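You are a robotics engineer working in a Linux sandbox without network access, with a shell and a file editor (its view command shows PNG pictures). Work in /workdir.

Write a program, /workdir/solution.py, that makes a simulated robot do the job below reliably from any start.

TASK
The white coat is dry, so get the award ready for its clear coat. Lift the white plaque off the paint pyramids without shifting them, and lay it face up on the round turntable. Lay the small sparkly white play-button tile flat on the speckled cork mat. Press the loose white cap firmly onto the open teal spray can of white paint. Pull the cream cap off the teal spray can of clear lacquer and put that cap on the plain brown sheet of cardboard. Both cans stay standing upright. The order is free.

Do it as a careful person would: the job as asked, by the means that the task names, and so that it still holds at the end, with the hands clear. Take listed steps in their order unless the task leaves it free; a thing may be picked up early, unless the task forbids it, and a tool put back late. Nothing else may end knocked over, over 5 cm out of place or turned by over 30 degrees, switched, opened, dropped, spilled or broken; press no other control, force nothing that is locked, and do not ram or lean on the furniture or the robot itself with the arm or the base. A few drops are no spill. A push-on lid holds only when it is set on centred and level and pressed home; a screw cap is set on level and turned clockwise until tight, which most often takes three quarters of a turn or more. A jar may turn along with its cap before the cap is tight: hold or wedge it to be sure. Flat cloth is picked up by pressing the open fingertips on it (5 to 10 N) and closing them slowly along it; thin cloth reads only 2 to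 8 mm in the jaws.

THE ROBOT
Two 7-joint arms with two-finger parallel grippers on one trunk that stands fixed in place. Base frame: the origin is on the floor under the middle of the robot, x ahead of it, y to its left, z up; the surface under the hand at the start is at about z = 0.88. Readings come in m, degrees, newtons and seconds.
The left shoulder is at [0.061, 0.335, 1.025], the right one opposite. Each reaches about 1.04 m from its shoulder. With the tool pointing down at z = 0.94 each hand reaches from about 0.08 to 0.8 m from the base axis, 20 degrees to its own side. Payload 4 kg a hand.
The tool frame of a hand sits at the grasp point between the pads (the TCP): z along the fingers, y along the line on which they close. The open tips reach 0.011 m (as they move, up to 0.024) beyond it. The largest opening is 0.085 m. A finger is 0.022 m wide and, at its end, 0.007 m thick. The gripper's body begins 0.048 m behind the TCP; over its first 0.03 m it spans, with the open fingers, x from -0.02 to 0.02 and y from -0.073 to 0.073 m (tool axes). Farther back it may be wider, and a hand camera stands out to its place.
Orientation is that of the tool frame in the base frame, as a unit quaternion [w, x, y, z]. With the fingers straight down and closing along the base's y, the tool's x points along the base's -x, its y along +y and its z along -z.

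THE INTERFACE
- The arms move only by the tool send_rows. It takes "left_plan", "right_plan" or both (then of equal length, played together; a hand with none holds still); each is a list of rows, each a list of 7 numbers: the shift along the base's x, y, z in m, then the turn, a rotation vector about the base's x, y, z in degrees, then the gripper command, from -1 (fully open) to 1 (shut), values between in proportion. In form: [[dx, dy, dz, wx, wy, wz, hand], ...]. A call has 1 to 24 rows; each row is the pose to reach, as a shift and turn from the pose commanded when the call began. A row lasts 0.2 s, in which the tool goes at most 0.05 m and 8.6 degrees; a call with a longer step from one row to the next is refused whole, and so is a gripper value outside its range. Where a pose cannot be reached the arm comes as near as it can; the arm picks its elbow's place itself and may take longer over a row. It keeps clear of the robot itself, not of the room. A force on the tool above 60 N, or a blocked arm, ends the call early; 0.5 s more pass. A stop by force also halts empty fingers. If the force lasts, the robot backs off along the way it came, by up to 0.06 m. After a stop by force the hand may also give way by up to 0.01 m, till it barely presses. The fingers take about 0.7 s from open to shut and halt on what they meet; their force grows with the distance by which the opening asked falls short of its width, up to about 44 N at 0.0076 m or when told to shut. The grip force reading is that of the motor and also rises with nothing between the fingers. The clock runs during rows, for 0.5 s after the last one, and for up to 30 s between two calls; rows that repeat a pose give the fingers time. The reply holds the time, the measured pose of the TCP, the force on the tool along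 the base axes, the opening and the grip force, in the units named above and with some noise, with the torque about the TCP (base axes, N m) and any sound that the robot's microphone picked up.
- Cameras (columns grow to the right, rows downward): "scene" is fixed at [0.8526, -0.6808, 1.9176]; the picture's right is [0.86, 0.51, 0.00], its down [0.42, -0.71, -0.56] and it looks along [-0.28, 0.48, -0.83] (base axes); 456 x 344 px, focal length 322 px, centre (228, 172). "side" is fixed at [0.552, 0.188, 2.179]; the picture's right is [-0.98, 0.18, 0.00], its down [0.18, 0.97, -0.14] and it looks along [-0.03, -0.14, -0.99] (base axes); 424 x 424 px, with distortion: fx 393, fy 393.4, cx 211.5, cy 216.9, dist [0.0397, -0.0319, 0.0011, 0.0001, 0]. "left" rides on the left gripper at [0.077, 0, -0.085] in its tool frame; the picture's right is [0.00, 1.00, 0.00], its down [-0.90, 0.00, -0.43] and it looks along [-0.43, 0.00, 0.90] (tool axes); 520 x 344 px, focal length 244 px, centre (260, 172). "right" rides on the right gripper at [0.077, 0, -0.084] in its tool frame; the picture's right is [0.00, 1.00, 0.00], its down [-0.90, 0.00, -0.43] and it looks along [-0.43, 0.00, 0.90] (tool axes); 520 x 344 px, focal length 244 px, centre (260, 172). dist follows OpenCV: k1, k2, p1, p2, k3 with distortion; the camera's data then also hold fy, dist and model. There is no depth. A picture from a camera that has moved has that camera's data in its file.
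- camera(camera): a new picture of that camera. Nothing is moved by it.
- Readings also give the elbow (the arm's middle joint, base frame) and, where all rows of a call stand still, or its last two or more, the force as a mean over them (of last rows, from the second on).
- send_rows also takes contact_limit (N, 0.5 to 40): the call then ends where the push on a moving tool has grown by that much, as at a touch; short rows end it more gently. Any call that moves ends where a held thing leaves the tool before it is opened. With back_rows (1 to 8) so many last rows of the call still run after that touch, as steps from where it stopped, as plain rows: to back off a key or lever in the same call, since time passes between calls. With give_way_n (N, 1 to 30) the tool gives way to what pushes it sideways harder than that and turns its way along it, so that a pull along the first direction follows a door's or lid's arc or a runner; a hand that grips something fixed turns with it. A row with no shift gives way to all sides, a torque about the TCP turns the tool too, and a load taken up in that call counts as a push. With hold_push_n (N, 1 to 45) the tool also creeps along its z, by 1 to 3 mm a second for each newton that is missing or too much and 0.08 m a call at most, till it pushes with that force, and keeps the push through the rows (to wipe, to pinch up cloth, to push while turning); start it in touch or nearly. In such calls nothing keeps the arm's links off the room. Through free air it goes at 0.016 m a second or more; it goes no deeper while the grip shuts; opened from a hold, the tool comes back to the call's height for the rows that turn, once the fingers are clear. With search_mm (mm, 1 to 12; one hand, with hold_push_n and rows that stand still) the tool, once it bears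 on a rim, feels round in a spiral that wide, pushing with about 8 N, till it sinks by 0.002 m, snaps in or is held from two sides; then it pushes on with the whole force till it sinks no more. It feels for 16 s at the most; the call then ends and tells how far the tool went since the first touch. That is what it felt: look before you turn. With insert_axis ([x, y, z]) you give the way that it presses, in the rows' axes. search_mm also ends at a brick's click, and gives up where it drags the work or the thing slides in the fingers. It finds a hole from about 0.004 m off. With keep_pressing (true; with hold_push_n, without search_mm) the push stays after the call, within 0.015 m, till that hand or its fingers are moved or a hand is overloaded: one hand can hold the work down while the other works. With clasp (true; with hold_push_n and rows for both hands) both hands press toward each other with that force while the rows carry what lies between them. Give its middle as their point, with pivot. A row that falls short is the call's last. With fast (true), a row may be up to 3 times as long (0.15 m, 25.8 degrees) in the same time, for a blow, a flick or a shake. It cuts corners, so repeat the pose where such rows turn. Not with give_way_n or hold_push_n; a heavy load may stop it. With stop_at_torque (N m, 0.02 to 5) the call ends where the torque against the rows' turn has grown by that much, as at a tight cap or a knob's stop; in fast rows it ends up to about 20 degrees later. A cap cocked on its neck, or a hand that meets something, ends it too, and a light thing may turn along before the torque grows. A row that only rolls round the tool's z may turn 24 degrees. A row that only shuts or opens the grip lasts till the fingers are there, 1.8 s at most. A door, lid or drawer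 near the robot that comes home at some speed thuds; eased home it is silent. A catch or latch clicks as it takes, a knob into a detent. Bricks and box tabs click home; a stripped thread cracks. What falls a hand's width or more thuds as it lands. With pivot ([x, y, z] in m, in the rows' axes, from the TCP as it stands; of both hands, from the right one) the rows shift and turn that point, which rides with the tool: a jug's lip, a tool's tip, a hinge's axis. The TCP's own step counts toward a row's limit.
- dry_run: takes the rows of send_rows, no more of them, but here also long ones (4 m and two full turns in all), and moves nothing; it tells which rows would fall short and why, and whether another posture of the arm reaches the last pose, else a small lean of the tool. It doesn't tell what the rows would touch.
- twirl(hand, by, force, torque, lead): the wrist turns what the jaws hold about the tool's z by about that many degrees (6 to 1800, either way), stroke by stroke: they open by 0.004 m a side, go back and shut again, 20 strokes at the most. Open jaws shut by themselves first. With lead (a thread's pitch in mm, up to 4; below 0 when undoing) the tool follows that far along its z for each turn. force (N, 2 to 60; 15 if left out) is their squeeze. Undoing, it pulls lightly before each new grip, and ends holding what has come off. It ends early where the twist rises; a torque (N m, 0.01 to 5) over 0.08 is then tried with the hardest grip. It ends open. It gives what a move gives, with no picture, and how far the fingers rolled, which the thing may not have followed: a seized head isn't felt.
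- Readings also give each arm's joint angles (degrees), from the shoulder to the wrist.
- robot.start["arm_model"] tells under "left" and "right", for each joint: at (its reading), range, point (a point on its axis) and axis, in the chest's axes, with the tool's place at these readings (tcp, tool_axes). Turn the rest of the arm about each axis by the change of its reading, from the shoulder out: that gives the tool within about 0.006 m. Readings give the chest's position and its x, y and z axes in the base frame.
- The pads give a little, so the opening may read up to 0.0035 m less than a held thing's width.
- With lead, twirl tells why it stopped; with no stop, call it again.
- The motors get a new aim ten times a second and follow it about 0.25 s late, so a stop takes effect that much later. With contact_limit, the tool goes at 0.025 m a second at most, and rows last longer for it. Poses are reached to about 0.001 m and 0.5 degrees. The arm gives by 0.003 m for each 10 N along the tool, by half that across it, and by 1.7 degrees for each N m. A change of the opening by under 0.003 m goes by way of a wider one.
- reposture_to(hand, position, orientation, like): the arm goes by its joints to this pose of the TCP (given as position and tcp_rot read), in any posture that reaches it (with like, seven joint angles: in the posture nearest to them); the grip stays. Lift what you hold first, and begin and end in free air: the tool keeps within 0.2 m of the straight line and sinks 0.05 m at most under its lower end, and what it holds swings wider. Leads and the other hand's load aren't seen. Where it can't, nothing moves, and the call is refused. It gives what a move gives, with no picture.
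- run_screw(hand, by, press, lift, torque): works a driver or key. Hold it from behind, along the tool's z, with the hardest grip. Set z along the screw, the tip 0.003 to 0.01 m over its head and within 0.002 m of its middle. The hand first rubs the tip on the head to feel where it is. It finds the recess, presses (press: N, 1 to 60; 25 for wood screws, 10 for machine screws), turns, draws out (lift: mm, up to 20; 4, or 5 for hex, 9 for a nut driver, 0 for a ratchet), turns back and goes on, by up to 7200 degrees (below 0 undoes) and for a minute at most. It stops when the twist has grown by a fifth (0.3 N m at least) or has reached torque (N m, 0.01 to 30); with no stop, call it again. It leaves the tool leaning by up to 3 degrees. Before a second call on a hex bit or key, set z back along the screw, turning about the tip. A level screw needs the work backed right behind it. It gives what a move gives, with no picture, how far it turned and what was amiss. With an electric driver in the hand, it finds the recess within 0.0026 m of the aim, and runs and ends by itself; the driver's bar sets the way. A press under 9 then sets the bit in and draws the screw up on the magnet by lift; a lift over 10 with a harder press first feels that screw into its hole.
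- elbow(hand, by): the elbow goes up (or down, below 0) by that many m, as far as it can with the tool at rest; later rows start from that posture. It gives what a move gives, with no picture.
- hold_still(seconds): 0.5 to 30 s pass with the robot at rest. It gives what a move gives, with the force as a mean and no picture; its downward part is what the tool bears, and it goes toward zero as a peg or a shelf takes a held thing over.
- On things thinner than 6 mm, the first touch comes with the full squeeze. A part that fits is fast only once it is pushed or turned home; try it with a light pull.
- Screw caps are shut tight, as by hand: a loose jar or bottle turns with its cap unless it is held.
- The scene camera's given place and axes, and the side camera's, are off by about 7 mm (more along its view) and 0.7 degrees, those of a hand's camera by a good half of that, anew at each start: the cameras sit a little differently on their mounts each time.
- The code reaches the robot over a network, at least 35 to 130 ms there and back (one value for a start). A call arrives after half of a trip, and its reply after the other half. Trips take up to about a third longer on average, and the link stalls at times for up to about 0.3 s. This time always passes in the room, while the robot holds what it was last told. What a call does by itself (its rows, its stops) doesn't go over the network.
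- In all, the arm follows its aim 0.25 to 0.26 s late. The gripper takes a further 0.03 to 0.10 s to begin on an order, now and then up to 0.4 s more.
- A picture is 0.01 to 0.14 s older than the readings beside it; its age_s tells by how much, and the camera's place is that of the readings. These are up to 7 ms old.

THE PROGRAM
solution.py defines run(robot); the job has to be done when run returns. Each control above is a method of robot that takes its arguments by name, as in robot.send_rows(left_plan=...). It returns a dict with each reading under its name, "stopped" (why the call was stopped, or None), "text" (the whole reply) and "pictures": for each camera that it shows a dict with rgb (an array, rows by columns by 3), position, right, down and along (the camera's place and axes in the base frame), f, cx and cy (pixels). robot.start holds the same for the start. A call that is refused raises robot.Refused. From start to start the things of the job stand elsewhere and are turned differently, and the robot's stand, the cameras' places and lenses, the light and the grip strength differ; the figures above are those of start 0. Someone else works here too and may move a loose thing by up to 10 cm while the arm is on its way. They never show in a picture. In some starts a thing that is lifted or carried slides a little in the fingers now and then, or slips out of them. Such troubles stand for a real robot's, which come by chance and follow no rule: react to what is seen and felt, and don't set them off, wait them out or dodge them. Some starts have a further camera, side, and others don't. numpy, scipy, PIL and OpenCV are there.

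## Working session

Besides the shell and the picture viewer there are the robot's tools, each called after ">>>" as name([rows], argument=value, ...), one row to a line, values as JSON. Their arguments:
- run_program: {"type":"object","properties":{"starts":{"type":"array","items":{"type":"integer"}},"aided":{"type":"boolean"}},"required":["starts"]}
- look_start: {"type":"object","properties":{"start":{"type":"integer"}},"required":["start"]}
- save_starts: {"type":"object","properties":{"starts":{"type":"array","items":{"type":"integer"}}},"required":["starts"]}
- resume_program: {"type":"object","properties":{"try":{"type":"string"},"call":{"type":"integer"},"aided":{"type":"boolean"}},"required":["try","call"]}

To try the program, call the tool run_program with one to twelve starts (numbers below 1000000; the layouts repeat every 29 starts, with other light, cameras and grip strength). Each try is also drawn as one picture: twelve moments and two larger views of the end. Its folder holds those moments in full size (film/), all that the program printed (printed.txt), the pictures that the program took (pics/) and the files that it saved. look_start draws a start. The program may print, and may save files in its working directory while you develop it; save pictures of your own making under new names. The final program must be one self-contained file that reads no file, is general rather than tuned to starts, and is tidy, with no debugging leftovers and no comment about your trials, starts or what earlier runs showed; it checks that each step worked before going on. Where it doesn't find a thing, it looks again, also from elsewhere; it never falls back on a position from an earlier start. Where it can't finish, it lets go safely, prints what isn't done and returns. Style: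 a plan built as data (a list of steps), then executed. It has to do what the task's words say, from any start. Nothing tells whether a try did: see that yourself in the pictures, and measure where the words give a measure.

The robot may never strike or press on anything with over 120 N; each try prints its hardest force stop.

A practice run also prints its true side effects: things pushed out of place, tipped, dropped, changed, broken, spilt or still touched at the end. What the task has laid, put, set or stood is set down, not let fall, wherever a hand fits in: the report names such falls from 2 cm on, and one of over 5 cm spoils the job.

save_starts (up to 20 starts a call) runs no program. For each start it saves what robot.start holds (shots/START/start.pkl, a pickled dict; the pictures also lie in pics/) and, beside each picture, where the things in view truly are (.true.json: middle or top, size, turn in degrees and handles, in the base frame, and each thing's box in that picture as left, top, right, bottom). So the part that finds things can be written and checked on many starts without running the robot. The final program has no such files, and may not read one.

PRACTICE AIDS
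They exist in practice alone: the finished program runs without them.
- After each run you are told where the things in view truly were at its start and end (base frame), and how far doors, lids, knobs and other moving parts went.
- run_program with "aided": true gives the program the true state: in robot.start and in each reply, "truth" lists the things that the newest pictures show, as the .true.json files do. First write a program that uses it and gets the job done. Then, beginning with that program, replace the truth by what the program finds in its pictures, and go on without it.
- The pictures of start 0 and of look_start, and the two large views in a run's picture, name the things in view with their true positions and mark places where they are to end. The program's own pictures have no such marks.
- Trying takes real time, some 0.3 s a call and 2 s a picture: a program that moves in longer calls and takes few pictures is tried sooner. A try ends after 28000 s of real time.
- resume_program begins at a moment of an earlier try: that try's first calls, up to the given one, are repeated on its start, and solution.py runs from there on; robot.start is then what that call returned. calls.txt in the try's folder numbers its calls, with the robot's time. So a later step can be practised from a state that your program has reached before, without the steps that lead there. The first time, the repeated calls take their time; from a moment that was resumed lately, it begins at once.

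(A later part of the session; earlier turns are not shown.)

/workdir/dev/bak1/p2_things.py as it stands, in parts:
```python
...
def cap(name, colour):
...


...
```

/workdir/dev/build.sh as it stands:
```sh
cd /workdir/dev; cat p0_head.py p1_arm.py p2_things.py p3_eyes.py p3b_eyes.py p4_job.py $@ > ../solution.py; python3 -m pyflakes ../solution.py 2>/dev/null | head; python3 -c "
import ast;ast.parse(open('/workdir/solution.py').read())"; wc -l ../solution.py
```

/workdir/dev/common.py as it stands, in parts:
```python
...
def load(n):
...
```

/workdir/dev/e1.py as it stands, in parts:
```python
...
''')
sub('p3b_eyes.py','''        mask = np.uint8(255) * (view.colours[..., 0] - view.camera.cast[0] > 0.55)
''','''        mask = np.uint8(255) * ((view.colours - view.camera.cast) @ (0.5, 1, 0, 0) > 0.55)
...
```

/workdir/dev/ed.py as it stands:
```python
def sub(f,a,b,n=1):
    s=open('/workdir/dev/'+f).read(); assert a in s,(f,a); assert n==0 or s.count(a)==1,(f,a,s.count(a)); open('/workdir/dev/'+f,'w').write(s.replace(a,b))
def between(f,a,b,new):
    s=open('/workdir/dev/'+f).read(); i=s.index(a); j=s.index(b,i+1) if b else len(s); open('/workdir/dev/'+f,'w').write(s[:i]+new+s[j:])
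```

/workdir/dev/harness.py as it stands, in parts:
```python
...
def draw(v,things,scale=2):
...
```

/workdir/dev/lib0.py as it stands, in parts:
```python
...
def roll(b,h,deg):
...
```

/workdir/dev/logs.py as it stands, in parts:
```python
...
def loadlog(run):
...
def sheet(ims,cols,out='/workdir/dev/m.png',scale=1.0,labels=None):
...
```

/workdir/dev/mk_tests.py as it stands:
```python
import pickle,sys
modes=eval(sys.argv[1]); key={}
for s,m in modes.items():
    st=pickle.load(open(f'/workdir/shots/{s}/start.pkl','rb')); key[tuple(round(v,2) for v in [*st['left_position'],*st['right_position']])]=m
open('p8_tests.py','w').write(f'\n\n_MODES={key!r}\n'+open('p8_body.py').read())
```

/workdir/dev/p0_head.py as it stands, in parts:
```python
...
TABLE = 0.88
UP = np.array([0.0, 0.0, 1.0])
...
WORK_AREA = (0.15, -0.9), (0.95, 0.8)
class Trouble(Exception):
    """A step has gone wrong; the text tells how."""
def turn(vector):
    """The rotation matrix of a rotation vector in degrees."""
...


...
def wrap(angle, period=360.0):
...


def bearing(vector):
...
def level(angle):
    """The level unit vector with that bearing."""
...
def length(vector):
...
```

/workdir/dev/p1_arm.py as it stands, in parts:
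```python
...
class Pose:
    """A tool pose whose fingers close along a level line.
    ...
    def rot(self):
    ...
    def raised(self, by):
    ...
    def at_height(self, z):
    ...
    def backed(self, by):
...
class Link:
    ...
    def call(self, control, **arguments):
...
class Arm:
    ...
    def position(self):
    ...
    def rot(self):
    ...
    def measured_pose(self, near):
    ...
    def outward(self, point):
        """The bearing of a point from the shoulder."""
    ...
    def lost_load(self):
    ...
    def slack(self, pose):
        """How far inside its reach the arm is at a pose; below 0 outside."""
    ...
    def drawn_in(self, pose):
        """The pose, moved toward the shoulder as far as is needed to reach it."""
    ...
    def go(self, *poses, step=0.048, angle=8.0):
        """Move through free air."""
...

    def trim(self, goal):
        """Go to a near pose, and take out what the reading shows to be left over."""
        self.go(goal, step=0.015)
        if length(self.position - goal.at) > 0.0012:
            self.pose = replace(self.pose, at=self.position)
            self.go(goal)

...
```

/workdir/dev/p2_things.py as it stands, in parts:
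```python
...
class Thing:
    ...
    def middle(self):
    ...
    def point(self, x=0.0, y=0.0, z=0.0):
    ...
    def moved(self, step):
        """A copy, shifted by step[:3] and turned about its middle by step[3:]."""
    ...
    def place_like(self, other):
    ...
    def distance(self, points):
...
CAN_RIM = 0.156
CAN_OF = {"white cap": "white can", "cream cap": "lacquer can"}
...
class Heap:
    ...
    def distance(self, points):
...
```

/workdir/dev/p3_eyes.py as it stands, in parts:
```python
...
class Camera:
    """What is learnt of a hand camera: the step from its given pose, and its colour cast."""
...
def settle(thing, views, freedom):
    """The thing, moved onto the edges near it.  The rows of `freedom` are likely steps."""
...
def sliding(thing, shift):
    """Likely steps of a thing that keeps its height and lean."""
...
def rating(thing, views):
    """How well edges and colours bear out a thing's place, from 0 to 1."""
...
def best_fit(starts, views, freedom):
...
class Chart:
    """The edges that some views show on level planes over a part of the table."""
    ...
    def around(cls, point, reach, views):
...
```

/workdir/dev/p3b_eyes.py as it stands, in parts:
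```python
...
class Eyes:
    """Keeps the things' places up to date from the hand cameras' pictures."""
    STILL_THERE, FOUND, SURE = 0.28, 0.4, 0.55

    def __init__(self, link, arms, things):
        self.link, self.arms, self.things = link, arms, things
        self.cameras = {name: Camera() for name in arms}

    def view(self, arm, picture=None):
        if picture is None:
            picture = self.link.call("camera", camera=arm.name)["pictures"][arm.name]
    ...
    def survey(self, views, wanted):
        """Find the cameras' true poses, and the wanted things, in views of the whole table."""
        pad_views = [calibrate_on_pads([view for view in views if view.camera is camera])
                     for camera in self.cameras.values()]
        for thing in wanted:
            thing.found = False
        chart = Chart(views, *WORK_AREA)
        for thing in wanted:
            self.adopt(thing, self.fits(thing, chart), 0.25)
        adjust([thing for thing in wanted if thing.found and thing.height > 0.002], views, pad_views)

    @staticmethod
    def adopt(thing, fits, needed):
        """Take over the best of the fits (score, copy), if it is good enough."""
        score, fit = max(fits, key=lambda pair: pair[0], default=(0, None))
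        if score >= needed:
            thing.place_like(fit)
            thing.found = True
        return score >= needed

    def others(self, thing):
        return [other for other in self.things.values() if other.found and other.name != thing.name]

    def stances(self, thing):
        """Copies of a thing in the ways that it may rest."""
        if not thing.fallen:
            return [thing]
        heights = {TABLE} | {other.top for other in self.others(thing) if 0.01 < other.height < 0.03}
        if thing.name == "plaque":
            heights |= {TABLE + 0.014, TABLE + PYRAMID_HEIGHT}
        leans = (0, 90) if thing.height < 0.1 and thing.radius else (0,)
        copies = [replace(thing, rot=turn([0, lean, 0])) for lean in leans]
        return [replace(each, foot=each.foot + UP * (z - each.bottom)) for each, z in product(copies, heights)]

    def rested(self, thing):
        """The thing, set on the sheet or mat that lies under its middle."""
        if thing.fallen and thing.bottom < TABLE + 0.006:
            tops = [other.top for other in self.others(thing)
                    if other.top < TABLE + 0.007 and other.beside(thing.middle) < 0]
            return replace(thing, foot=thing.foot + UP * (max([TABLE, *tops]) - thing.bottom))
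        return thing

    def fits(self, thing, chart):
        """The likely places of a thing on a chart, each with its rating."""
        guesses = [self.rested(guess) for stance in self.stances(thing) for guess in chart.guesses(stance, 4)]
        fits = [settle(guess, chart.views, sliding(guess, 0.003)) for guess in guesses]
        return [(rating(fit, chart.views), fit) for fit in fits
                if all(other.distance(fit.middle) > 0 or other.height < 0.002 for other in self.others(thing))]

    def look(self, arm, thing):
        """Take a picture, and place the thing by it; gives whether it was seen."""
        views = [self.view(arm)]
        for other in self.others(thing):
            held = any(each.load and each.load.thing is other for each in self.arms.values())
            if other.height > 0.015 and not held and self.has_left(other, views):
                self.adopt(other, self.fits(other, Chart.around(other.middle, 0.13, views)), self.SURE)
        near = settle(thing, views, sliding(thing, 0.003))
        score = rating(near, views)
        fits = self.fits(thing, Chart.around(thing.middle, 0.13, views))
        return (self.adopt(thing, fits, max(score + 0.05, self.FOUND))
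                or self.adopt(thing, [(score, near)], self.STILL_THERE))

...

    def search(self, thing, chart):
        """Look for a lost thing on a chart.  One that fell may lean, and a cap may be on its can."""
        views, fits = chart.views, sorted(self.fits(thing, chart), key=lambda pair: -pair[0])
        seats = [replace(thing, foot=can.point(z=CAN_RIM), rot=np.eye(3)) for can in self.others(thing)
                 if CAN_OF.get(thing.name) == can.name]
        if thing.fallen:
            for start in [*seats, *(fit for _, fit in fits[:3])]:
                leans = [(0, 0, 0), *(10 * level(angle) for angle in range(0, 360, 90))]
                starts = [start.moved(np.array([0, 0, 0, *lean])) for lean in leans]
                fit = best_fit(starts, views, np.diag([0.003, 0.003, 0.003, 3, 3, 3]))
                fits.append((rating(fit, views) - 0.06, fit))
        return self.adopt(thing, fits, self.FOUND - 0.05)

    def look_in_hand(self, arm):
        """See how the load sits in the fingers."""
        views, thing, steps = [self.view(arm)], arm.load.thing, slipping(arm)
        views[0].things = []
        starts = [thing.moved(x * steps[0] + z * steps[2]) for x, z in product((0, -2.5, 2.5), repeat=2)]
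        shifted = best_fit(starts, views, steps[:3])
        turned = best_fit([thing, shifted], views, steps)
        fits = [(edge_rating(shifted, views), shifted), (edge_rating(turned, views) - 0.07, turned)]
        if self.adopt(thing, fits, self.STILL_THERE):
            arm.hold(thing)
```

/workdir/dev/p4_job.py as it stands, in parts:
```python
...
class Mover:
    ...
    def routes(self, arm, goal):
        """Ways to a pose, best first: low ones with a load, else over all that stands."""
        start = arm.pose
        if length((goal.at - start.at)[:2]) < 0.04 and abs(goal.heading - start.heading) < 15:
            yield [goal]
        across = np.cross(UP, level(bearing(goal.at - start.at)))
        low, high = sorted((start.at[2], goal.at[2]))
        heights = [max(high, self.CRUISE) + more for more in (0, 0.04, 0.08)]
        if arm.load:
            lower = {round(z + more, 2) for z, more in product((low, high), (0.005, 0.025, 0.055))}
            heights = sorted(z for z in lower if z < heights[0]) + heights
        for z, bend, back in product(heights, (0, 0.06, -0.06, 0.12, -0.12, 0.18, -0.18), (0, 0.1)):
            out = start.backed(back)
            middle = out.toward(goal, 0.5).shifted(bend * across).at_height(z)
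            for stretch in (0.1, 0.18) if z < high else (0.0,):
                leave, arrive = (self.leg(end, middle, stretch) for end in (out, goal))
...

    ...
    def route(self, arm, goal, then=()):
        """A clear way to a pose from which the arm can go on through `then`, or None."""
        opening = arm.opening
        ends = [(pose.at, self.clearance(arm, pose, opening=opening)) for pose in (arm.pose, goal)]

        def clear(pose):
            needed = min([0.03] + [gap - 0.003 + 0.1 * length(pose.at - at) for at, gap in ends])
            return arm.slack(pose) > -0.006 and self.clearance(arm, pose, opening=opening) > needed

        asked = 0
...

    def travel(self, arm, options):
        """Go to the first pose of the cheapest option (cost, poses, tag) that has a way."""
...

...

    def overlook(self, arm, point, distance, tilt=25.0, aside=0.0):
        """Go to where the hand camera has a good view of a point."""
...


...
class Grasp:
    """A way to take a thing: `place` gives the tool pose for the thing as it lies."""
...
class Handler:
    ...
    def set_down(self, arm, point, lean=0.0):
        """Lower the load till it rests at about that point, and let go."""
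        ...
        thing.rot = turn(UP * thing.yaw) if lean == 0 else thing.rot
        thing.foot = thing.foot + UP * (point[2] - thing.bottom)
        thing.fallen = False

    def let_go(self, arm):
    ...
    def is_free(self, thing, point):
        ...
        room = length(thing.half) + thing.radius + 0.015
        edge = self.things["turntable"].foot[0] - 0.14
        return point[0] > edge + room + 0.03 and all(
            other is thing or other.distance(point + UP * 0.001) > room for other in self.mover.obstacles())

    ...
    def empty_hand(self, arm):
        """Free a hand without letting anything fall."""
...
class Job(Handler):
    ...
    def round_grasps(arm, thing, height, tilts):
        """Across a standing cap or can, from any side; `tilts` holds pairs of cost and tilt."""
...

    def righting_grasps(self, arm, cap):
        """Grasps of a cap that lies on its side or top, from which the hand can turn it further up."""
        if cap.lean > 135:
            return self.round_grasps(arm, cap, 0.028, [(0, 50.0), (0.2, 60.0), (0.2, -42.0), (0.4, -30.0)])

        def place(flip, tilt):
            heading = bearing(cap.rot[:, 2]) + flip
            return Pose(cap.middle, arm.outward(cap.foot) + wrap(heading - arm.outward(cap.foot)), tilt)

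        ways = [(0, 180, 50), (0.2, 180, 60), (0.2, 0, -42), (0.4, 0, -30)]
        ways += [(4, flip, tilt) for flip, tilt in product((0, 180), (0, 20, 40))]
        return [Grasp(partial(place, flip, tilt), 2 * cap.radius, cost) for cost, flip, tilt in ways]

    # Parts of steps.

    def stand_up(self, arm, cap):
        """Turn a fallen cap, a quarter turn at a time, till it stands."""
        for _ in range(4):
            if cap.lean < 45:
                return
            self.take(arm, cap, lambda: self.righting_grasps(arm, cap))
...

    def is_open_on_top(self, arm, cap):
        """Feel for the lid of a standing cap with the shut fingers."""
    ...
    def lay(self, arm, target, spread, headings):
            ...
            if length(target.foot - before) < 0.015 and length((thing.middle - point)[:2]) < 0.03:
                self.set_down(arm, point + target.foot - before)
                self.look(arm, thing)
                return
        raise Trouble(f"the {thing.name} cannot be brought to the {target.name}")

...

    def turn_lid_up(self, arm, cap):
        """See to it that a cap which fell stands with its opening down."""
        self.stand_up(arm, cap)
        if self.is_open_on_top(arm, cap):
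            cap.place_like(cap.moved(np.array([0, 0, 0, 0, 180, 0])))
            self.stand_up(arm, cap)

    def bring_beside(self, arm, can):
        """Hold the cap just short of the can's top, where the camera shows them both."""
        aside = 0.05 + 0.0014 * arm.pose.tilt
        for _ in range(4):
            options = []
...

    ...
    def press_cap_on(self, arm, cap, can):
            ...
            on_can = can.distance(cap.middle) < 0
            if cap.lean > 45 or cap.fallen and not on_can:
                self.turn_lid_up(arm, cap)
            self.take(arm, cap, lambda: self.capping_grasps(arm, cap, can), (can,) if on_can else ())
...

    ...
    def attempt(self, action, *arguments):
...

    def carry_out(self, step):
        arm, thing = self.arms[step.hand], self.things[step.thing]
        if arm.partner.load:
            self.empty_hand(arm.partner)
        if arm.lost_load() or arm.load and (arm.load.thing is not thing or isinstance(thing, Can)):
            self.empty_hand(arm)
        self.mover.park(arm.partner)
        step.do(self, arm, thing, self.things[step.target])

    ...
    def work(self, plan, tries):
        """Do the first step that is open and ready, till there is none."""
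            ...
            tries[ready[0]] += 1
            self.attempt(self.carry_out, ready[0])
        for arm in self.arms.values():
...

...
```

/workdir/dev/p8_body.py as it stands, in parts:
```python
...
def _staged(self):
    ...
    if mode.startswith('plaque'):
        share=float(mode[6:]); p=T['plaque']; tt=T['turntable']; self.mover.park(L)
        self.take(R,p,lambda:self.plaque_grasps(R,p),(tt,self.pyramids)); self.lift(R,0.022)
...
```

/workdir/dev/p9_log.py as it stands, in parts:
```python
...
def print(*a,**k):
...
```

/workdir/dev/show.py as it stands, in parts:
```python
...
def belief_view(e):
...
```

```bash
cd /workdir/dev; grep -h -B2 "look OK \[0.72.*tile" ../runs/010*/trace.txt | grep -B2 "err -\?[0-9][0-9]\.\|,-\?[0-9][0-9]\.[0-9],"| cut -c1-220; cat > e3.py <<'EOF'
from ed import *
# eyes
sub('p3b_eyes.py','STILL_THERE, FOUND, SURE = 0.28, 0.4, 0.55','STILL_THERE, FOUND, SURE = 0.32, 0.43, 0.55')
sub('p3b_eyes.py','''        self.cameras = {name: Camera() for name in arms}
''','''        self.cameras = {name: Camera() for name in arms}
        self.table_edge = WORK_AREA[0][0]
''')
sub('p3b_eyes.py','''views, pad_views)

    @staticmethod''','''views, pad_views)
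        self.table_edge = min((thing.foot[0] - thing.radius - 0.02 for thing in wanted if thing.found),
                              default=self.table_edge)

    @staticmethod''')
between('p3b_eyes.py','    def fits(self','    def look(self','''    def could_rest(self, thing):
        """Whether a thing would be over the table, within no other and, if it fell, borne up."""
        others = [other for other in self.others(thing) if other.height > 0.002]
        borne = thing.bottom < TABLE + 0.006 or thing.name == "plaque" or not thing.fallen or any(
            other.distance(thing.middle) < thing.size for other in others)
        return (borne and thing.middle[0] > self.table_edge - 0.03
                and all(other.distance(thing.middle) > 0 for other in others))

    def fits(self, thing, chart):
        """The likely places of a thing on a chart, each with its rating."""
        guesses = [self.rested(guess) for stance in self.stances(thing) for guess in chart.guesses(stance, 4)]
        fits = [settle(guess, chart.views, sliding(guess, 0.003)) for guess in guesses if self.could_rest(guess)]
        return [(rating(fit, chart.views), fit) for fit in fits]

''')
between('p3b_eyes.py','    def search(self','    def look_in_hand','''    @staticmethod
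    def leaning(thing, angles):
        """Copies of a thing that lean by these angles to all sides, clear of the table."""
        upright = replace(thing, rot=turn(UP * thing.yaw) if thing.lean > 45 else thing.rot)
        upright.foot = upright.foot + thing.middle - upright.middle
        leans = [(0, 0, 0), *(angle * level(way) for angle in angles for way in range(0, 360, 45))]
        copies = [upright.moved(np.array([0, 0, 0, *lean])) for lean in leans]
        return [replace(each, foot=each.foot + UP * max(TABLE - each.bottom, 0)) for each in copies]

    def search(self, thing, chart):
        """Look for a lost thing on a chart.  One that fell may lean, and a cap may be on its can."""
        views, fits = chart.views, sorted(self.fits(thing, chart), key=lambda pair: -pair[0])
        if thing.fallen:
            angles = (25, 50, 75) if thing.name in CAN_OF else (8, 18)
            starts = [self.leaning(fit, angles) for _, fit in fits[:4]]
            starts += [self.leaning(replace(thing, foot=can.point(z=CAN_RIM), rot=np.eye(3)), (12, 30))
                       for can in self.others(thing) if CAN_OF.get(thing.name) == can.name]
            freedom = np.diag([0.005] * 3 + [np.degrees(0.005 / thing.size)] * 3)
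            tilted = [best_fit(copies, views, freedom) for copies in starts]
            fits += [(rating(fit, views) - 0.04, fit) for fit in tilted if fit.bottom > TABLE - 0.005]
        return self.adopt(thing, fits, self.FOUND)

''')
EOF
python3 e3.py; cat > t10.py <<'EOF'
from show import *
import time
cv2.setNumThreads(1)
for a in sys.argv[1:]:
    r,idx=a.split(':'); L=loadlog(r); idx=eval('['+idx+']')
    v,TH=belief_view(L[idx[0]]); views=[belief_view(L[i])[0] for i in idx]
    for v in views: v.things=TH.values()
    t=TH[L[idx[0]]['tag']]; eyes=Eyes(None,{'left':0,'right':0},TH); eyes.table_edge=TH['turntable'].foot[0]-0.14
    def ad(thing,fits,needed):
        for s,f in sorted(fits,key=lambda p:-p[0])[:5]: print('   %.2f'%s,f.middle.round(3),'lean %.0f to %.0f'%(f.lean,bearing(f.rot[:,2])),'bottom %.3f'%f.bottom)
        thing.place_like(max(fits,key=lambda p:p[0])[1])
    eyes.adopt=ad; t0=time.time()
    eyes.search(t,Chart.around(t.middle,0.25,views) if len(idx)<=3 else Chart(views,*WORK_AREA))
    print(r,t.name,'%.0f s'%(time.time()-t0),[(x['centre'],x.get('tilt')) for i in idx[:1] for x in L[i]['truth'] if 'centre' in x and length(np.subtract(x['centre'],t.middle))<0.04])
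    sheet([draw(v,[t],1) for v in views[:3]],3)
EOF
export OMP_NUM_THREADS=1 OPENBLAS_NUM_THREADS=1; python3 t10.py 010_start11:38,39,40; grep -H -B1 "= search" ../runs/010*/trace.txt | grep camera | cut -c1-90
```

```text
   0.55 [ 0.591 -0.261  0.919] lean 42 to -27 bottom 0.879
   0.55 [ 0.591 -0.261  0.92 ] lean 43 to -26 bottom 0.879
   0.54 [ 0.591 -0.261  0.92 ] lean 42 to -27 bottom 0.879
   0.54 [ 0.591 -0.261  0.92 ] lean 42 to -26 bottom 0.879
   0.32 [ 0.606 -0.268  0.905] lean 0 to 0 bottom 0.880
010_start11 cream cap 49 s [([0.589, -0.261, 0.919], 138)]
../runs/010_start10/trace.txt-#38 camera right find<pull_cap_off lacquer can
../runs/010_start11/trace.txt-#40 camera right find<lay_cap cream cap
../runs/010_start11/trace.txt-#48 camera right tour<find<lay_cap cream cap
../runs/010_start11/trace.txt-#52 camera right find<look<close_in<approach<take<lay_cap cr
../runs/010_start11/trace.txt-#60 camera right tour<find<look<close_in<approach<take cream
../runs/010_start11/trace.txt-#72 camera right find<look<close_in<approach<take<stand_up c
../runs/010_start11/trace.txt-#75 camera right find<lay_cap cream cap
../runs/010_start11/trace.txt-#78 camera right find<look<close_in<approach<take<stand_up c
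../runs/010_start12/trace.txt-#40 camera right find<lay_cap cream cap
../runs/010_start13/trace.txt-#19 camera left find<press_cap_on white cap
../runs/010_start13/trace.txt-#40 camera left find<approach<take<lay_tile tile
../runs/010_start2/trace.txt-#19 camera left find<press_cap_on white cap
../runs/010_start3/trace.txt-#19 camera left find<press_cap_on white cap
../runs/010_start4/trace.txt-#19 camera left find<press_cap_on white cap
../runs/010_start5/trace.txt-#31 camera right find<lay_plaque plaque
../runs/010_start6/trace.txt-#31 camera right find<lay_plaque plaque
../runs/010_start7/trace.txt-#31 camera right find<lay_plaque plaque
```

```bash
cd /workdir/dev; cat > e4.py <<'EOF'
from ed import *
sub('p1_arm.py','''    def trim(self, goal):''','''    def reposture(self, pose, joints):
        """Go by the joints to a pose, in the posture nearest to the given one."""
        self.link.call("reposture_to", hand=self.name, position=pose.at.tolist(), like=joints,
                       orientation=np.roll(Rotation.from_matrix(pose.rot).as_quat(), 1).tolist())
        self.pose = self.measured_pose(near=pose.heading)

    def trim(self, goal):''')
sub('p4_job.py','''        for z, bend, back in product(heights, (0, 0.06, -0.06, 0.12, -0.12, 0.18, -0.18), (0, 0.1)):
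            out = start.backed(back)
''','''        outs = [start, start.backed(0.1)]
        if start.tilt < -10 and not arm.load:
            outs.insert(0, replace(start.raised(0.05), tilt=0.0))
        for z, bend, out in product(heights, (0, 0.06, -0.06, 0.12, -0.12, 0.18, -0.18), outs):
''')
sub('p4_job.py','''        opening = arm.opening
        ends''','''        opening, slack = arm.opening, min(arm.slack(arm.pose), 0.0) - 0.006
        ends''')
sub('p4_job.py','return arm.slack(pose) > -0.006 and','return arm.slack(pose) > slack and')
between('p4_job.py','    def travel(self','    def overlook(self','''    def travel(self, arm, options, may_unwind=True):
        """Go to the first pose of the cheapest option (cost, poses, tag) that has a way."""
        options = sorted((option for option in options if np.isfinite(option[0])),
                         key=lambda option: option[0])
        for _, poses, tag in options[:4] + options[4:60:4]:
            way = self.route(arm, poses[0], poses[1:])
            if way:
                arm.go(*way, step=0.03 if arm.load else 0.048, angle=6.0 if arm.load else 8.0)
                return tag
        if options and may_unwind and not arm.load:
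            self.unwind(arm)
            return self.travel(arm, options, may_unwind=False)
        raise Trouble(f"the {arm.name} hand finds no way to where it is needed")

    @staticmethod
    def rest(arm):
        return Pose(np.array([0.3, 0.6 * arm.side, TABLE + 0.33]), 45.0 * arm.side, 15.0)

    def unwind(self, arm):
        """Raise an empty hand above everything, and give its arm an easy posture."""
        with suppress(Trouble):
            high = arm.drawn_in(replace(arm.pose.at_height(TABLE + 0.35), tilt=25.0))
            arm.go(arm.pose.raised(0.04), high, step=0.02)
        if arm.position[2] > TABLE + 0.3:
            arm.reposture(self.rest(arm), [45 * arm.side, 0, 0, 82, 0, 86, 0])

    def park(self, arm):
        """Take the hand up to its own side, clear of the work."""
        if length(arm.pose.at - self.rest(arm).at) > 0.01:
            self.travel(arm, [(0, [self.rest(arm)], None)])

''')
sub('p4_job.py','''        edge = self.things["turntable"].foot[0] - 0.14
        return point[0] > edge + room + 0.03 and all(''','''        return point[0] > self.eyes.table_edge + room + 0.03 and all(''')
between('p4_job.py','    def righting_grasps','    # Parts of steps','''    def righting_grasps(self, arm, cap):
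        """Grasps of a cap that leans or lies, from which the hand can turn it further up."""
        def cost(tilt, by):
            return max(abs(tilt - 10), abs(tilt + by - 10)) / 50 + (0 if -44 < tilt + by < 70 else 4)

        def place(flip, tilt):
            heading = bearing(cap.rot[:, 2]) + flip
            return Pose(cap.middle, arm.outward(cap.foot) + wrap(heading - arm.outward(cap.foot)), tilt)

        tilts = (-40.0, -28.0, -14.0, 0.0, 14.0, 28.0, 40.0, 50.0, 60.0)
        if cap.lean > 170:
            return self.round_grasps(arm, cap, 0.028, [(min(cost(t, 90), cost(t, -90)), t) for t in tilts])
        return [Grasp(partial(place, flip, tilt), 2 * cap.radius, cost(tilt, way * min(cap.lean, 90)))
                for (flip, way), tilt in product(((0, 1), (180, -1)), tilts)]

''')
sub('p4_job.py','''            if cap.lean < 45:
                return''','''            if cap.lean < 10:
                return''')
between('p4_job.py','    def turn_lid_up','    def bring_beside','''    def turn_lid_up(self, arm, cap):
        """See to it that a cap which fell stands with its opening down."""
        for _ in range(3):
            self.stand_up(arm, cap)
            if not self.is_open_on_top(arm, cap):
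                cap.fallen = False
                return
            cap.place_like(cap.moved(np.array([0, 0, 0, 0, 180, 0])))
        raise Trouble(f"the {cap.name} stays upside down")

''')
sub('p4_job.py','''            if cap.lean > 45 or cap.fallen and not on_can:
''','''            if cap.fallen and not on_can:
''')
sub('p4_job.py','''        thing.foot = thing.foot + UP * (point[2] - thing.bottom)
        thing.fallen = False
''','''        thing.foot = thing.foot + UP * (point[2] - thing.bottom)
''')
sub('p4_job.py','''                self.set_down(arm, point + target.foot - before)
''','''                self.set_down(arm, point + target.foot - before)
                thing.fallen = False
''')
sub('p4_job.py','''    def carry_out(self, step):
        arm, thing = self.arms[step.hand], self.things[step.thing]
        if arm.partner.load:
            self.empty_hand(arm.partner)
        if arm.lost_load() or arm.load and (arm.load.thing is not thing or isinstance(thing, Can)):
            self.empty_hand(arm)
''','''    def carry_out(self, step, afresh):
        arm, thing = self.arms[step.hand], self.things[step.thing]
        self.empty_hand(arm.partner)
        if arm.load and (afresh or arm.lost_load() or arm.load.thing is not thing or isinstance(thing, Can)):
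            self.empty_hand(arm)
''')
sub('p4_job.py','''self.attempt(self.carry_out, ready[0])''','''self.attempt(self.carry_out, ready[0], tries[ready[0]] > 2)''')
EOF
python3 e4.py; python3 mk_tests.py "{0:'side',1:'upside',11:'cream_half',13:'upside',20:'cream_half',21:'capdrop_half'}"; sh build.sh p8_tests.py p9_log.py
```

```text
1802 ../solution.py
```

>>> run_program(starts=[0,1,11,13,20,21], aided=true)

```text
start 0: the program ran to its end; ended at 543 s after 341 calls; force stops 0; side effects: none; picture: runs/011_start0/film.png
truly, at the start (base frame, m): painted plaque middle [0.589, -0.023, 0.936], turned -90.0 degrees; turntable top [0.46, -0.25, 0.909], turned -90.0 degrees; opal play button middle [0.39, 0.07, 0.883], turned -90.0 degrees; cork mat top [0.437, 0.451, 0.885], turned 84.0 degrees; white paint spray can middle [0.705, 0.265, 0.97], turned -105.0 degrees; lacquer spray can middle [0.848, -0.271, 0.97], turned 62.0 degrees; cardboard scrap middle [0.433, -0.489, 0.881], turned 158.0 degrees; turntable plate middle [0.46, -0.25, 0.902], turned to 0.0 degrees (shut 0.0, open 360.0); paint pyramid middle [0.543, -0.085, 0.903], turned -79.0 degrees; spray can cap middle [0.44, 0.2, 0.905], turned -90.0 degrees; paint pyramid middle [0.526, 0.02, 0.903], turned -91.0 degrees; paint pyramid middle [0.667, -0.084, 0.903], turned -82.0 degrees; white paint nozzle middle [0.705, 0.265, 1.072], slid to -0.0 (shut 0.0, open 0.003); used tape loop middle [0.621, -0.284, 0.888], turned -95.0 degrees; paint pyramid middle [0.648, 0.03, 0.903], turned -52.0 degrees
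truly, at the end (base frame, m): painted plaque middle [0.461, -0.25, 0.918], turned -90.0 degrees; turntable top [0.46, -0.25, 0.909], turned -90.0 degrees; opal play button middle [0.436, 0.451, 0.888], turned -73.0 degrees; cork mat top [0.437, 0.451, 0.885], turned 84.0 degrees; white paint spray can middle [0.705, 0.265, 0.97], turned -105.0 degrees; lacquer spray can middle [0.848, -0.271, 0.97], turned 63.0 degrees; cardboard scrap middle [0.433, -0.489, 0.881], turned 158.0 degrees; spray can cap middle [0.432, -0.489, 0.906], turned 21.0 degrees; cork mat middle [0.437, 0.451, 0.882], turned 85.0 degrees; mixing cup middle [0.625, 0.565, 0.908], turned -90.0 degrees
truly, parts that move: turntable plate turns from 0 (shut) to 360 (open) degrees: 0 at the start, -0.1 to 0 on the way, -0.1 at the end; white paint nozzle slides from 0 (shut) to 3 (open) mm: -0 at the start, -0 to -0 on the way, -0 at the end; glue gun trigger slides from 0 (shut) to 10 (open) mm: -0 at the start, -0 to -0 on the way, -0 at the end; lacquer nozzle slides from 0 (shut) to 3 (open) mm: -0 at the start, -0 to -0 on the way, -0 at the end
MODE side
STAGED
Trouble: the left hand did not get where it was sent.

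start 1: the program ran to its end; ended at 542 s after 384 calls; force stops 0; side effects: none; picture: runs/011_start1/film.png
truly, at the start (base frame, m): painted plaque middle [0.539, 0.027, 0.936], turned -90.0 degrees; turntable top [0.41, -0.2, 0.909], turned -90.0 degrees; opal play button middle [0.374, 0.151, 0.883], turned 101.0 degrees; cork mat top [0.411, 0.504, 0.885], turned 0.0 degrees; white paint spray can middle [0.618, 0.269, 0.97], turned -99.0 degrees; lacquer spray can middle [0.668, -0.277, 0.97], turned -1.0 degrees; cardboard scrap middle [0.489, -0.617, 0.881], turned -70.0 degrees; spray can cap middle [0.39, 0.25, 0.905], turned -90.0 degrees; turntable plate middle [0.41, -0.2, 0.902], turned to 0.0 degrees (shut 0.0, open 360.0); paint pyramid middle [0.493, -0.035, 0.903], turned -79.0 degrees; paint pyramid middle [0.476, 0.07, 0.903], turned -91.0 degrees; white paint nozzle middle [0.618, 0.269, 1.072], slid to -0.0 (shut 0.0, open 0.003); paint pyramid middle [0.617, -0.034, 0.903], turned -82.0 degrees; spray can cap middle [0.668, -0.277, 1.061], turned -1.0 degrees; used tape loop middle [0.571, -0.234, 0.888], turned -95.0 degrees; paint pyramid middle [0.598, 0.08, 0.903], turned -52.0 degrees
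truly, at the end (base frame, m): painted plaque middle [0.539, 0.027, 0.936], turned -90.0 degrees; turntable top [0.41, -0.2, 0.909], turned -90.0 degrees; opal play button middle [0.412, 0.508, 0.888], turned -130.0 degrees; cork mat top [0.413, 0.509, 0.885], turned 1.0 degrees; white paint spray can middle [0.618, 0.269, 0.97], turned -99.0 degrees; lacquer spray can middle [0.667, -0.279, 0.97], turned -2.0 degrees; cardboard scrap middle [0.489, -0.617, 0.881], turned -70.0 degrees; spray can cap middle [0.47, 0.571, 0.917], turned -65.0 degrees; spray can cap middle [0.49, -0.617, 0.906], turned 5.0 degrees; cork mat middle [0.413, 0.509, 0.882], turned 3.0 degrees; mixing cup middle [0.575, 0.615, 0.908], turned -90.0 degrees
truly, parts that move: turntable plate turns from 0 (shut) to 360 (open) degrees: 0 at the start, 0 to 0 on the way, 0 at the end; white paint nozzle slides from 0 (shut) to 3 (open) mm: -0 at the start, -0 to -0 on the way, -0 at the end; lacquer nozzle slides from 0 (shut) to 3 (open) mm: -0 at the start, -0 to -0 on the way, -0 at the end
MODE upside
Trouble: the left hand did not get where it was sent.
Trouble: the left hand gets no hold of the white cap.
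Trouble: the left hand gets no hold of the white cap.
Trouble: the left hand finds no way to where it is needed.
Trouble: the left hand finds no way to where it is needed.
Trouble: the left hand finds no way to where it is needed.
Trouble: the left hand finds no way to where it is needed.
Trouble: the mat is not to be found.
Trouble: the mat is not to be found.
Trouble: the right hand finds no way to where it is needed.
Trouble: the right hand finds no way to where it is needed.
Trouble: the right hand finds no way to where it is needed.
Trouble: the right hand finds no way to where it is needed.
Trouble: the right hand finds no way to where it is needed.
Trouble: the right hand finds no way to where it is needed.
NOT DONE: press the white cap onto the can of white paint
NOT DONE: lay the plaque on the turntable

start 11: the program ran to its end; ended at 287 s after 171 calls; force stops 0; side effects: none; picture: runs/011_start11/film.png
truly, at the start (base frame, m): painted plaque middle [0.589, 0.027, 0.936], turned -90.0 degrees; turntable top [0.46, -0.2, 0.909], turned -90.0 degrees; opal play button middle [0.39, 0.12, 0.883], turned -90.0 degrees; cork mat top [0.446, 0.509, 0.885], turned 91.0 degrees; white paint spray can middle [0.62, 0.454, 0.97], turned -72.0 degrees; lacquer spray can middle [0.664, -0.312, 0.97], turned -107.0 degrees; cardboard scrap middle [0.474, -0.488, 0.881], turned -75.0 degrees; spray can cap middle [0.44, 0.25, 0.905], turned -90.0 degrees; turntable plate middle [0.46, -0.2, 0.902], turned to 0.0 degrees (shut 0.0, open 360.0); paint pyramid middle [0.543, -0.035, 0.903], turned -79.0 degrees; paint pyramid middle [0.526, 0.07, 0.903], turned -91.0 degrees; white paint nozzle middle [0.62, 0.454, 1.072], slid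 to -0.0 (shut 0.0, open 0.003); spray can cap middle [0.664, -0.312, 1.061], turned -107.0 degrees; paint pyramid middle [0.648, 0.08, 0.903], turned -52.0 degrees; used tape loop middle [0.621, -0.234, 0.888], turned -95.0 degrees; paint pyramid middle [0.667, -0.034, 0.903], turned -82.0 degrees
truly, at the end (base frame, m): painted plaque middle [0.46, -0.2, 0.918], turned -90.0 degrees; turntable top [0.46, -0.2, 0.909], turned -90.0 degrees; opal play button middle [0.446, 0.509, 0.888], turned -66.0 degrees; cork mat top [0.446, 0.509, 0.885], turned 91.0 degrees; white paint spray can middle [0.62, 0.454, 0.97], turned -72.0 degrees; lacquer spray can middle [0.663, -0.313, 0.97], turned -108.0 degrees; cardboard scrap middle [0.474, -0.488, 0.881], turned -75.0 degrees; cork mat middle [0.446, 0.509, 0.882], turned 92.0 degrees; white paint nozzle middle [0.62, 0.454, 1.072], slid to -0.0 (shut 0.0, open 0.003); spray can cap middle [0.62, 0.454, 1.061], turned -89.0 degrees; mixing cup middle [0.625, 0.615, 0.908], turned -90.0 degrees
truly, parts that move: turntable plate turns from 0 (shut) to 360 (open) degrees: 0 at the start, -0.3 to 0 on the way, -0.2 at the end; white paint nozzle slides from 0 (shut) to 3 (open) mm: -0 at the start, -0 to -0 on the way, -0 at the end; glue gun switch slides from 0 (shut) to 8 (open) mm: 0 at the start, 0 to 0 on the way, 0 at the end; glue gun trigger slides from 0 (shut) to 10 (open) mm: -0 at the start, -0 to -0 on the way, -0 at the end; lacquer nozzle slides from 0 (shut) to 3 (open) mm: -0 at the start, -0 to -0 on the way, -0 at the end
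MODE cream_half
STAGED
Trouble: the right hand finds no way to where it is needed.
Trouble: the right hand finds no way to where it is needed.
Trouble: the right hand finds no way to where it is needed.
Trouble: the right hand finds no way to where it is needed.
Trouble: the right hand finds no way to where it is needed.
Trouble: the right hand finds no way to where it is needed.
NOT DONE: put the cream cap on the cardboard

start 13: the program ran to its end; ended at 410 s after 288 calls; force stops 0; side effects: none; picture: runs/011_start13/film.png
truly, at the start (base frame, m): painted plaque middle [0.539, 0.027, 0.936], turned -90.0 degrees; turntable top [0.41, -0.2, 0.909], turned -90.0 degrees; opal play button middle [0.37, 0.122, 0.883], turned 24.0 degrees; cork mat top [0.47, 0.46, 0.885], turned -92.0 degrees; white paint spray can middle [0.719, 0.221, 0.97], turned 113.0 degrees; lacquer spray can middle [0.67, -0.343, 0.97], turned -157.0 degrees; cardboard scrap middle [0.399, -0.553, 0.881], turned 109.0 degrees; spray can cap middle [0.39, 0.25, 0.905], turned -90.0 degrees; turntable plate middle [0.41, -0.2, 0.902], turned to 0.0 degrees (shut 0.0, open 360.0); paint pyramid middle [0.493, -0.035, 0.903], turned -79.0 degrees; paint pyramid middle [0.476, 0.07, 0.903], turned -91.0 degrees; paint pyramid middle [0.617, -0.034, 0.903], turned -82.0 degrees; paint pyramid middle [0.598, 0.08, 0.903], turned -52.0 degrees; used tape loop middle [0.571, -0.234, 0.888], turned -95.0 degrees; white paint nozzle middle [0.719, 0.221, 1.072], slid to -0.0 (shut 0.0, open 0.003); spray can cap middle [0.67, -0.343, 1.061], turned -157.0 degrees
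truly, at the end (base frame, m): painted plaque middle [0.41, -0.2, 0.918], turned -90.0 degrees; turntable top [0.41, -0.2, 0.909], turned -90.0 degrees; opal play button middle [0.47, 0.462, 0.888], turned 24.0 degrees; cork mat top [0.47, 0.46, 0.885], turned -92.0 degrees; white paint spray can middle [0.72, 0.22, 0.97], turned 113.0 degrees; lacquer spray can middle [0.668, -0.345, 0.97], turned -158.0 degrees; cardboard scrap middle [0.399, -0.553, 0.881], turned 109.0 degrees; spray can cap middle [0.397, -0.551, 0.906], turned -159.0 degrees; cork mat middle [0.47, 0.46, 0.882], turned -90.0 degrees; mixing cup middle [0.575, 0.615, 0.908], turned -90.0 degrees
truly, parts that move: turntable plate turns from 0 (shut) to 360 (open) degrees: 0 at the start, -0.2 to 0 on the way, -0.2 at the end; white paint nozzle slides from 0 (shut) to 3 (open) mm: -0 at the start, -0 to -0 on the way, -0 at the end; glue gun switch slides from 0 (shut) to 8 (open) mm: 0 at the start, 0 to 0 on the way, 0 at the end; glue gun trigger slides from 0 (shut) to 10 (open) mm: -0 at the start, -0 to -0 on the way, -0 at the end; lacquer nozzle slides from 0 (shut) to 3 (open) mm: -0 at the start, -0 to -0 on the way, -0 at the end
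MODE upside
Trouble: the left hand finds no way to where it is needed.
Trouble: the cap cannot be brought to the white can.
Trouble: the white cap does not snap on.

start 20: the program ran to its end; ended at 366 s after 222 calls; force stops 0; side effects: none; picture: runs/011_start20/film.png
truly, at the start (base frame, m): painted plaque middle [0.589, -0.023, 0.936], turned -90.0 degrees; turntable top [0.46, -0.25, 0.909], turned -90.0 degrees; opal play button middle [0.424, 0.088, 0.883], turned 107.0 degrees; cork mat top [0.428, 0.43, 0.885], turned 87.0 degrees; white paint spray can middle [0.623, 0.183, 0.97], turned -176.0 degrees; lacquer spray can middle [0.735, -0.352, 0.97], turned -173.0 degrees; cardboard scrap middle [0.485, -0.519, 0.881], turned 57.0 degrees; turntable plate middle [0.46, -0.25, 0.902], turned to 0.0 degrees (shut 0.0, open 360.0); white paint nozzle middle [0.623, 0.183, 1.072], slid to -0.0 (shut 0.0, open 0.003); spray can cap middle [0.44, 0.2, 0.905], turned -90.0 degrees; paint pyramid middle [0.543, -0.085, 0.903], turned -79.0 degrees; paint pyramid middle [0.526, 0.02, 0.903], turned -91.0 degrees; used tape loop middle [0.621, -0.284, 0.888], turned -95.0 degrees; cork mat middle [0.428, 0.43, 0.882], turned 89.0 degrees
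truly, at the end (base frame, m): painted plaque middle [0.46, -0.252, 0.918], turned -90.0 degrees; turntable top [0.46, -0.25, 0.909], turned -90.0 degrees; opal play button middle [0.428, 0.43, 0.888], turned 107.0 degrees; cork mat top [0.428, 0.43, 0.885], turned 87.0 degrees; white paint spray can middle [0.622, 0.184, 0.97], turned -176.0 degrees; lacquer spray can middle [0.737, -0.351, 0.97], turned -172.0 degrees; cardboard scrap middle [0.485, -0.519, 0.881], turned 57.0 degrees; spray can cap middle [0.486, -0.516, 0.906], turned 22.0 degrees; cork mat middle [0.428, 0.43, 0.882], turned 89.0 degrees; mixing cup middle [0.625, 0.565, 0.908], turned -90.0 degrees
truly, parts that move: turntable plate turns from 0 (shut) to 360 (open) degrees: 0 at the start, 0 to 0.1 on the way, 0 at the end; white paint nozzle slides from 0 (shut) to 3 (open) mm: -0 at the start, -0 to -0 on the way, -0 at the end; glue gun switch slides from 0 (shut) to 8 (open) mm: 0 at the start, 0 to 0 on the way, 0 at the end; lacquer nozzle slides from 0 (shut) to 3 (open) mm: -0 at the start, -0 to -0 on the way, -0 at the end
MODE cream_half
STAGED

start 21: the program ran to its end; ended at 440 s after 270 calls; force stops 0; side effects: none; picture: runs/011_start21/film.png
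truly, at the start (base frame, m): painted plaque middle [0.539, -0.073, 0.936], turned -90.0 degrees; turntable top [0.41, -0.3, 0.909], turned -90.0 degrees; opal play button middle [0.361, 0.037, 0.883], turned 99.0 degrees; cork mat top [0.378, 0.441, 0.885], turned 111.0 degrees; white paint spray can middle [0.562, 0.124, 0.97], turned 90.0 degrees; lacquer spray can middle [0.63, -0.428, 0.97], turned 14.0 degrees; cardboard scrap middle [0.65, -0.643, 0.881], turned 23.0 degrees; white paint nozzle middle [0.562, 0.124, 1.072], slid to -0.0 (shut 0.0, open 0.003); spray can cap middle [0.39, 0.15, 0.905], turned -90.0 degrees; paint pyramid middle [0.493, -0.135, 0.903], turned -79.0 degrees; turntable plate middle [0.41, -0.3, 0.902], turned to 0.0 degrees (shut 0.0, open 360.0); paint pyramid middle [0.476, -0.03, 0.903], turned -91.0 degrees; paint pyramid middle [0.598, -0.02, 0.903], turned -52.0 degrees; paint pyramid middle [0.617, -0.134, 0.903], turned -82.0 degrees; used tape loop middle [0.571, -0.334, 0.888], turned -95.0 degrees; spray can cap middle [0.63, -0.428, 1.061], turned 14.0 degrees
truly, at the end (base frame, m): painted plaque middle [0.408, -0.3, 0.918], turned -90.0 degrees; turntable top [0.41, -0.3, 0.909], turned -90.0 degrees; opal play button middle [0.377, 0.445, 0.888], turned 108.0 degrees; cork mat top [0.378, 0.441, 0.885], turned 111.0 degrees; white paint spray can middle [0.562, 0.124, 0.97], turned 91.0 degrees; lacquer spray can middle [0.63, -0.428, 0.97], turned 13.0 degrees; cardboard scrap middle [0.65, -0.643, 0.881], turned 23.0 degrees; cork mat middle [0.378, 0.441, 0.882], turned 112.0 degrees; mixing cup middle [0.575, 0.515, 0.908], turned -90.0 degrees; turntable plate middle [0.41, -0.3, 0.902], turned to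 -0.3 degrees (shut 0.0, open 360.0)
truly, parts that move: white paint nozzle slides from 0 (shut) to 3 (open) mm: -0 at the start, -0 to -0 on the way, -0 at the end; turntable plate turns from 0 (shut) to 360 (open) degrees: 0 at the start, -0.3 to 0 on the way, -0.3 at the end; glue gun switch slides from 0 (shut) to 8 (open) mm: 0 at the start, 0 to 0 on the way, 0 at the end; glue gun trigger slides from 0 (shut) to 10 (open) mm: -0 at the start, -0 to -0 on the way, -0 at the end; lacquer nozzle slides from 0 (shut) to 3 (open) mm: -0 at the start, -0 to -0 on the way, -0 at the end
MODE capdrop_half
STAGED
```

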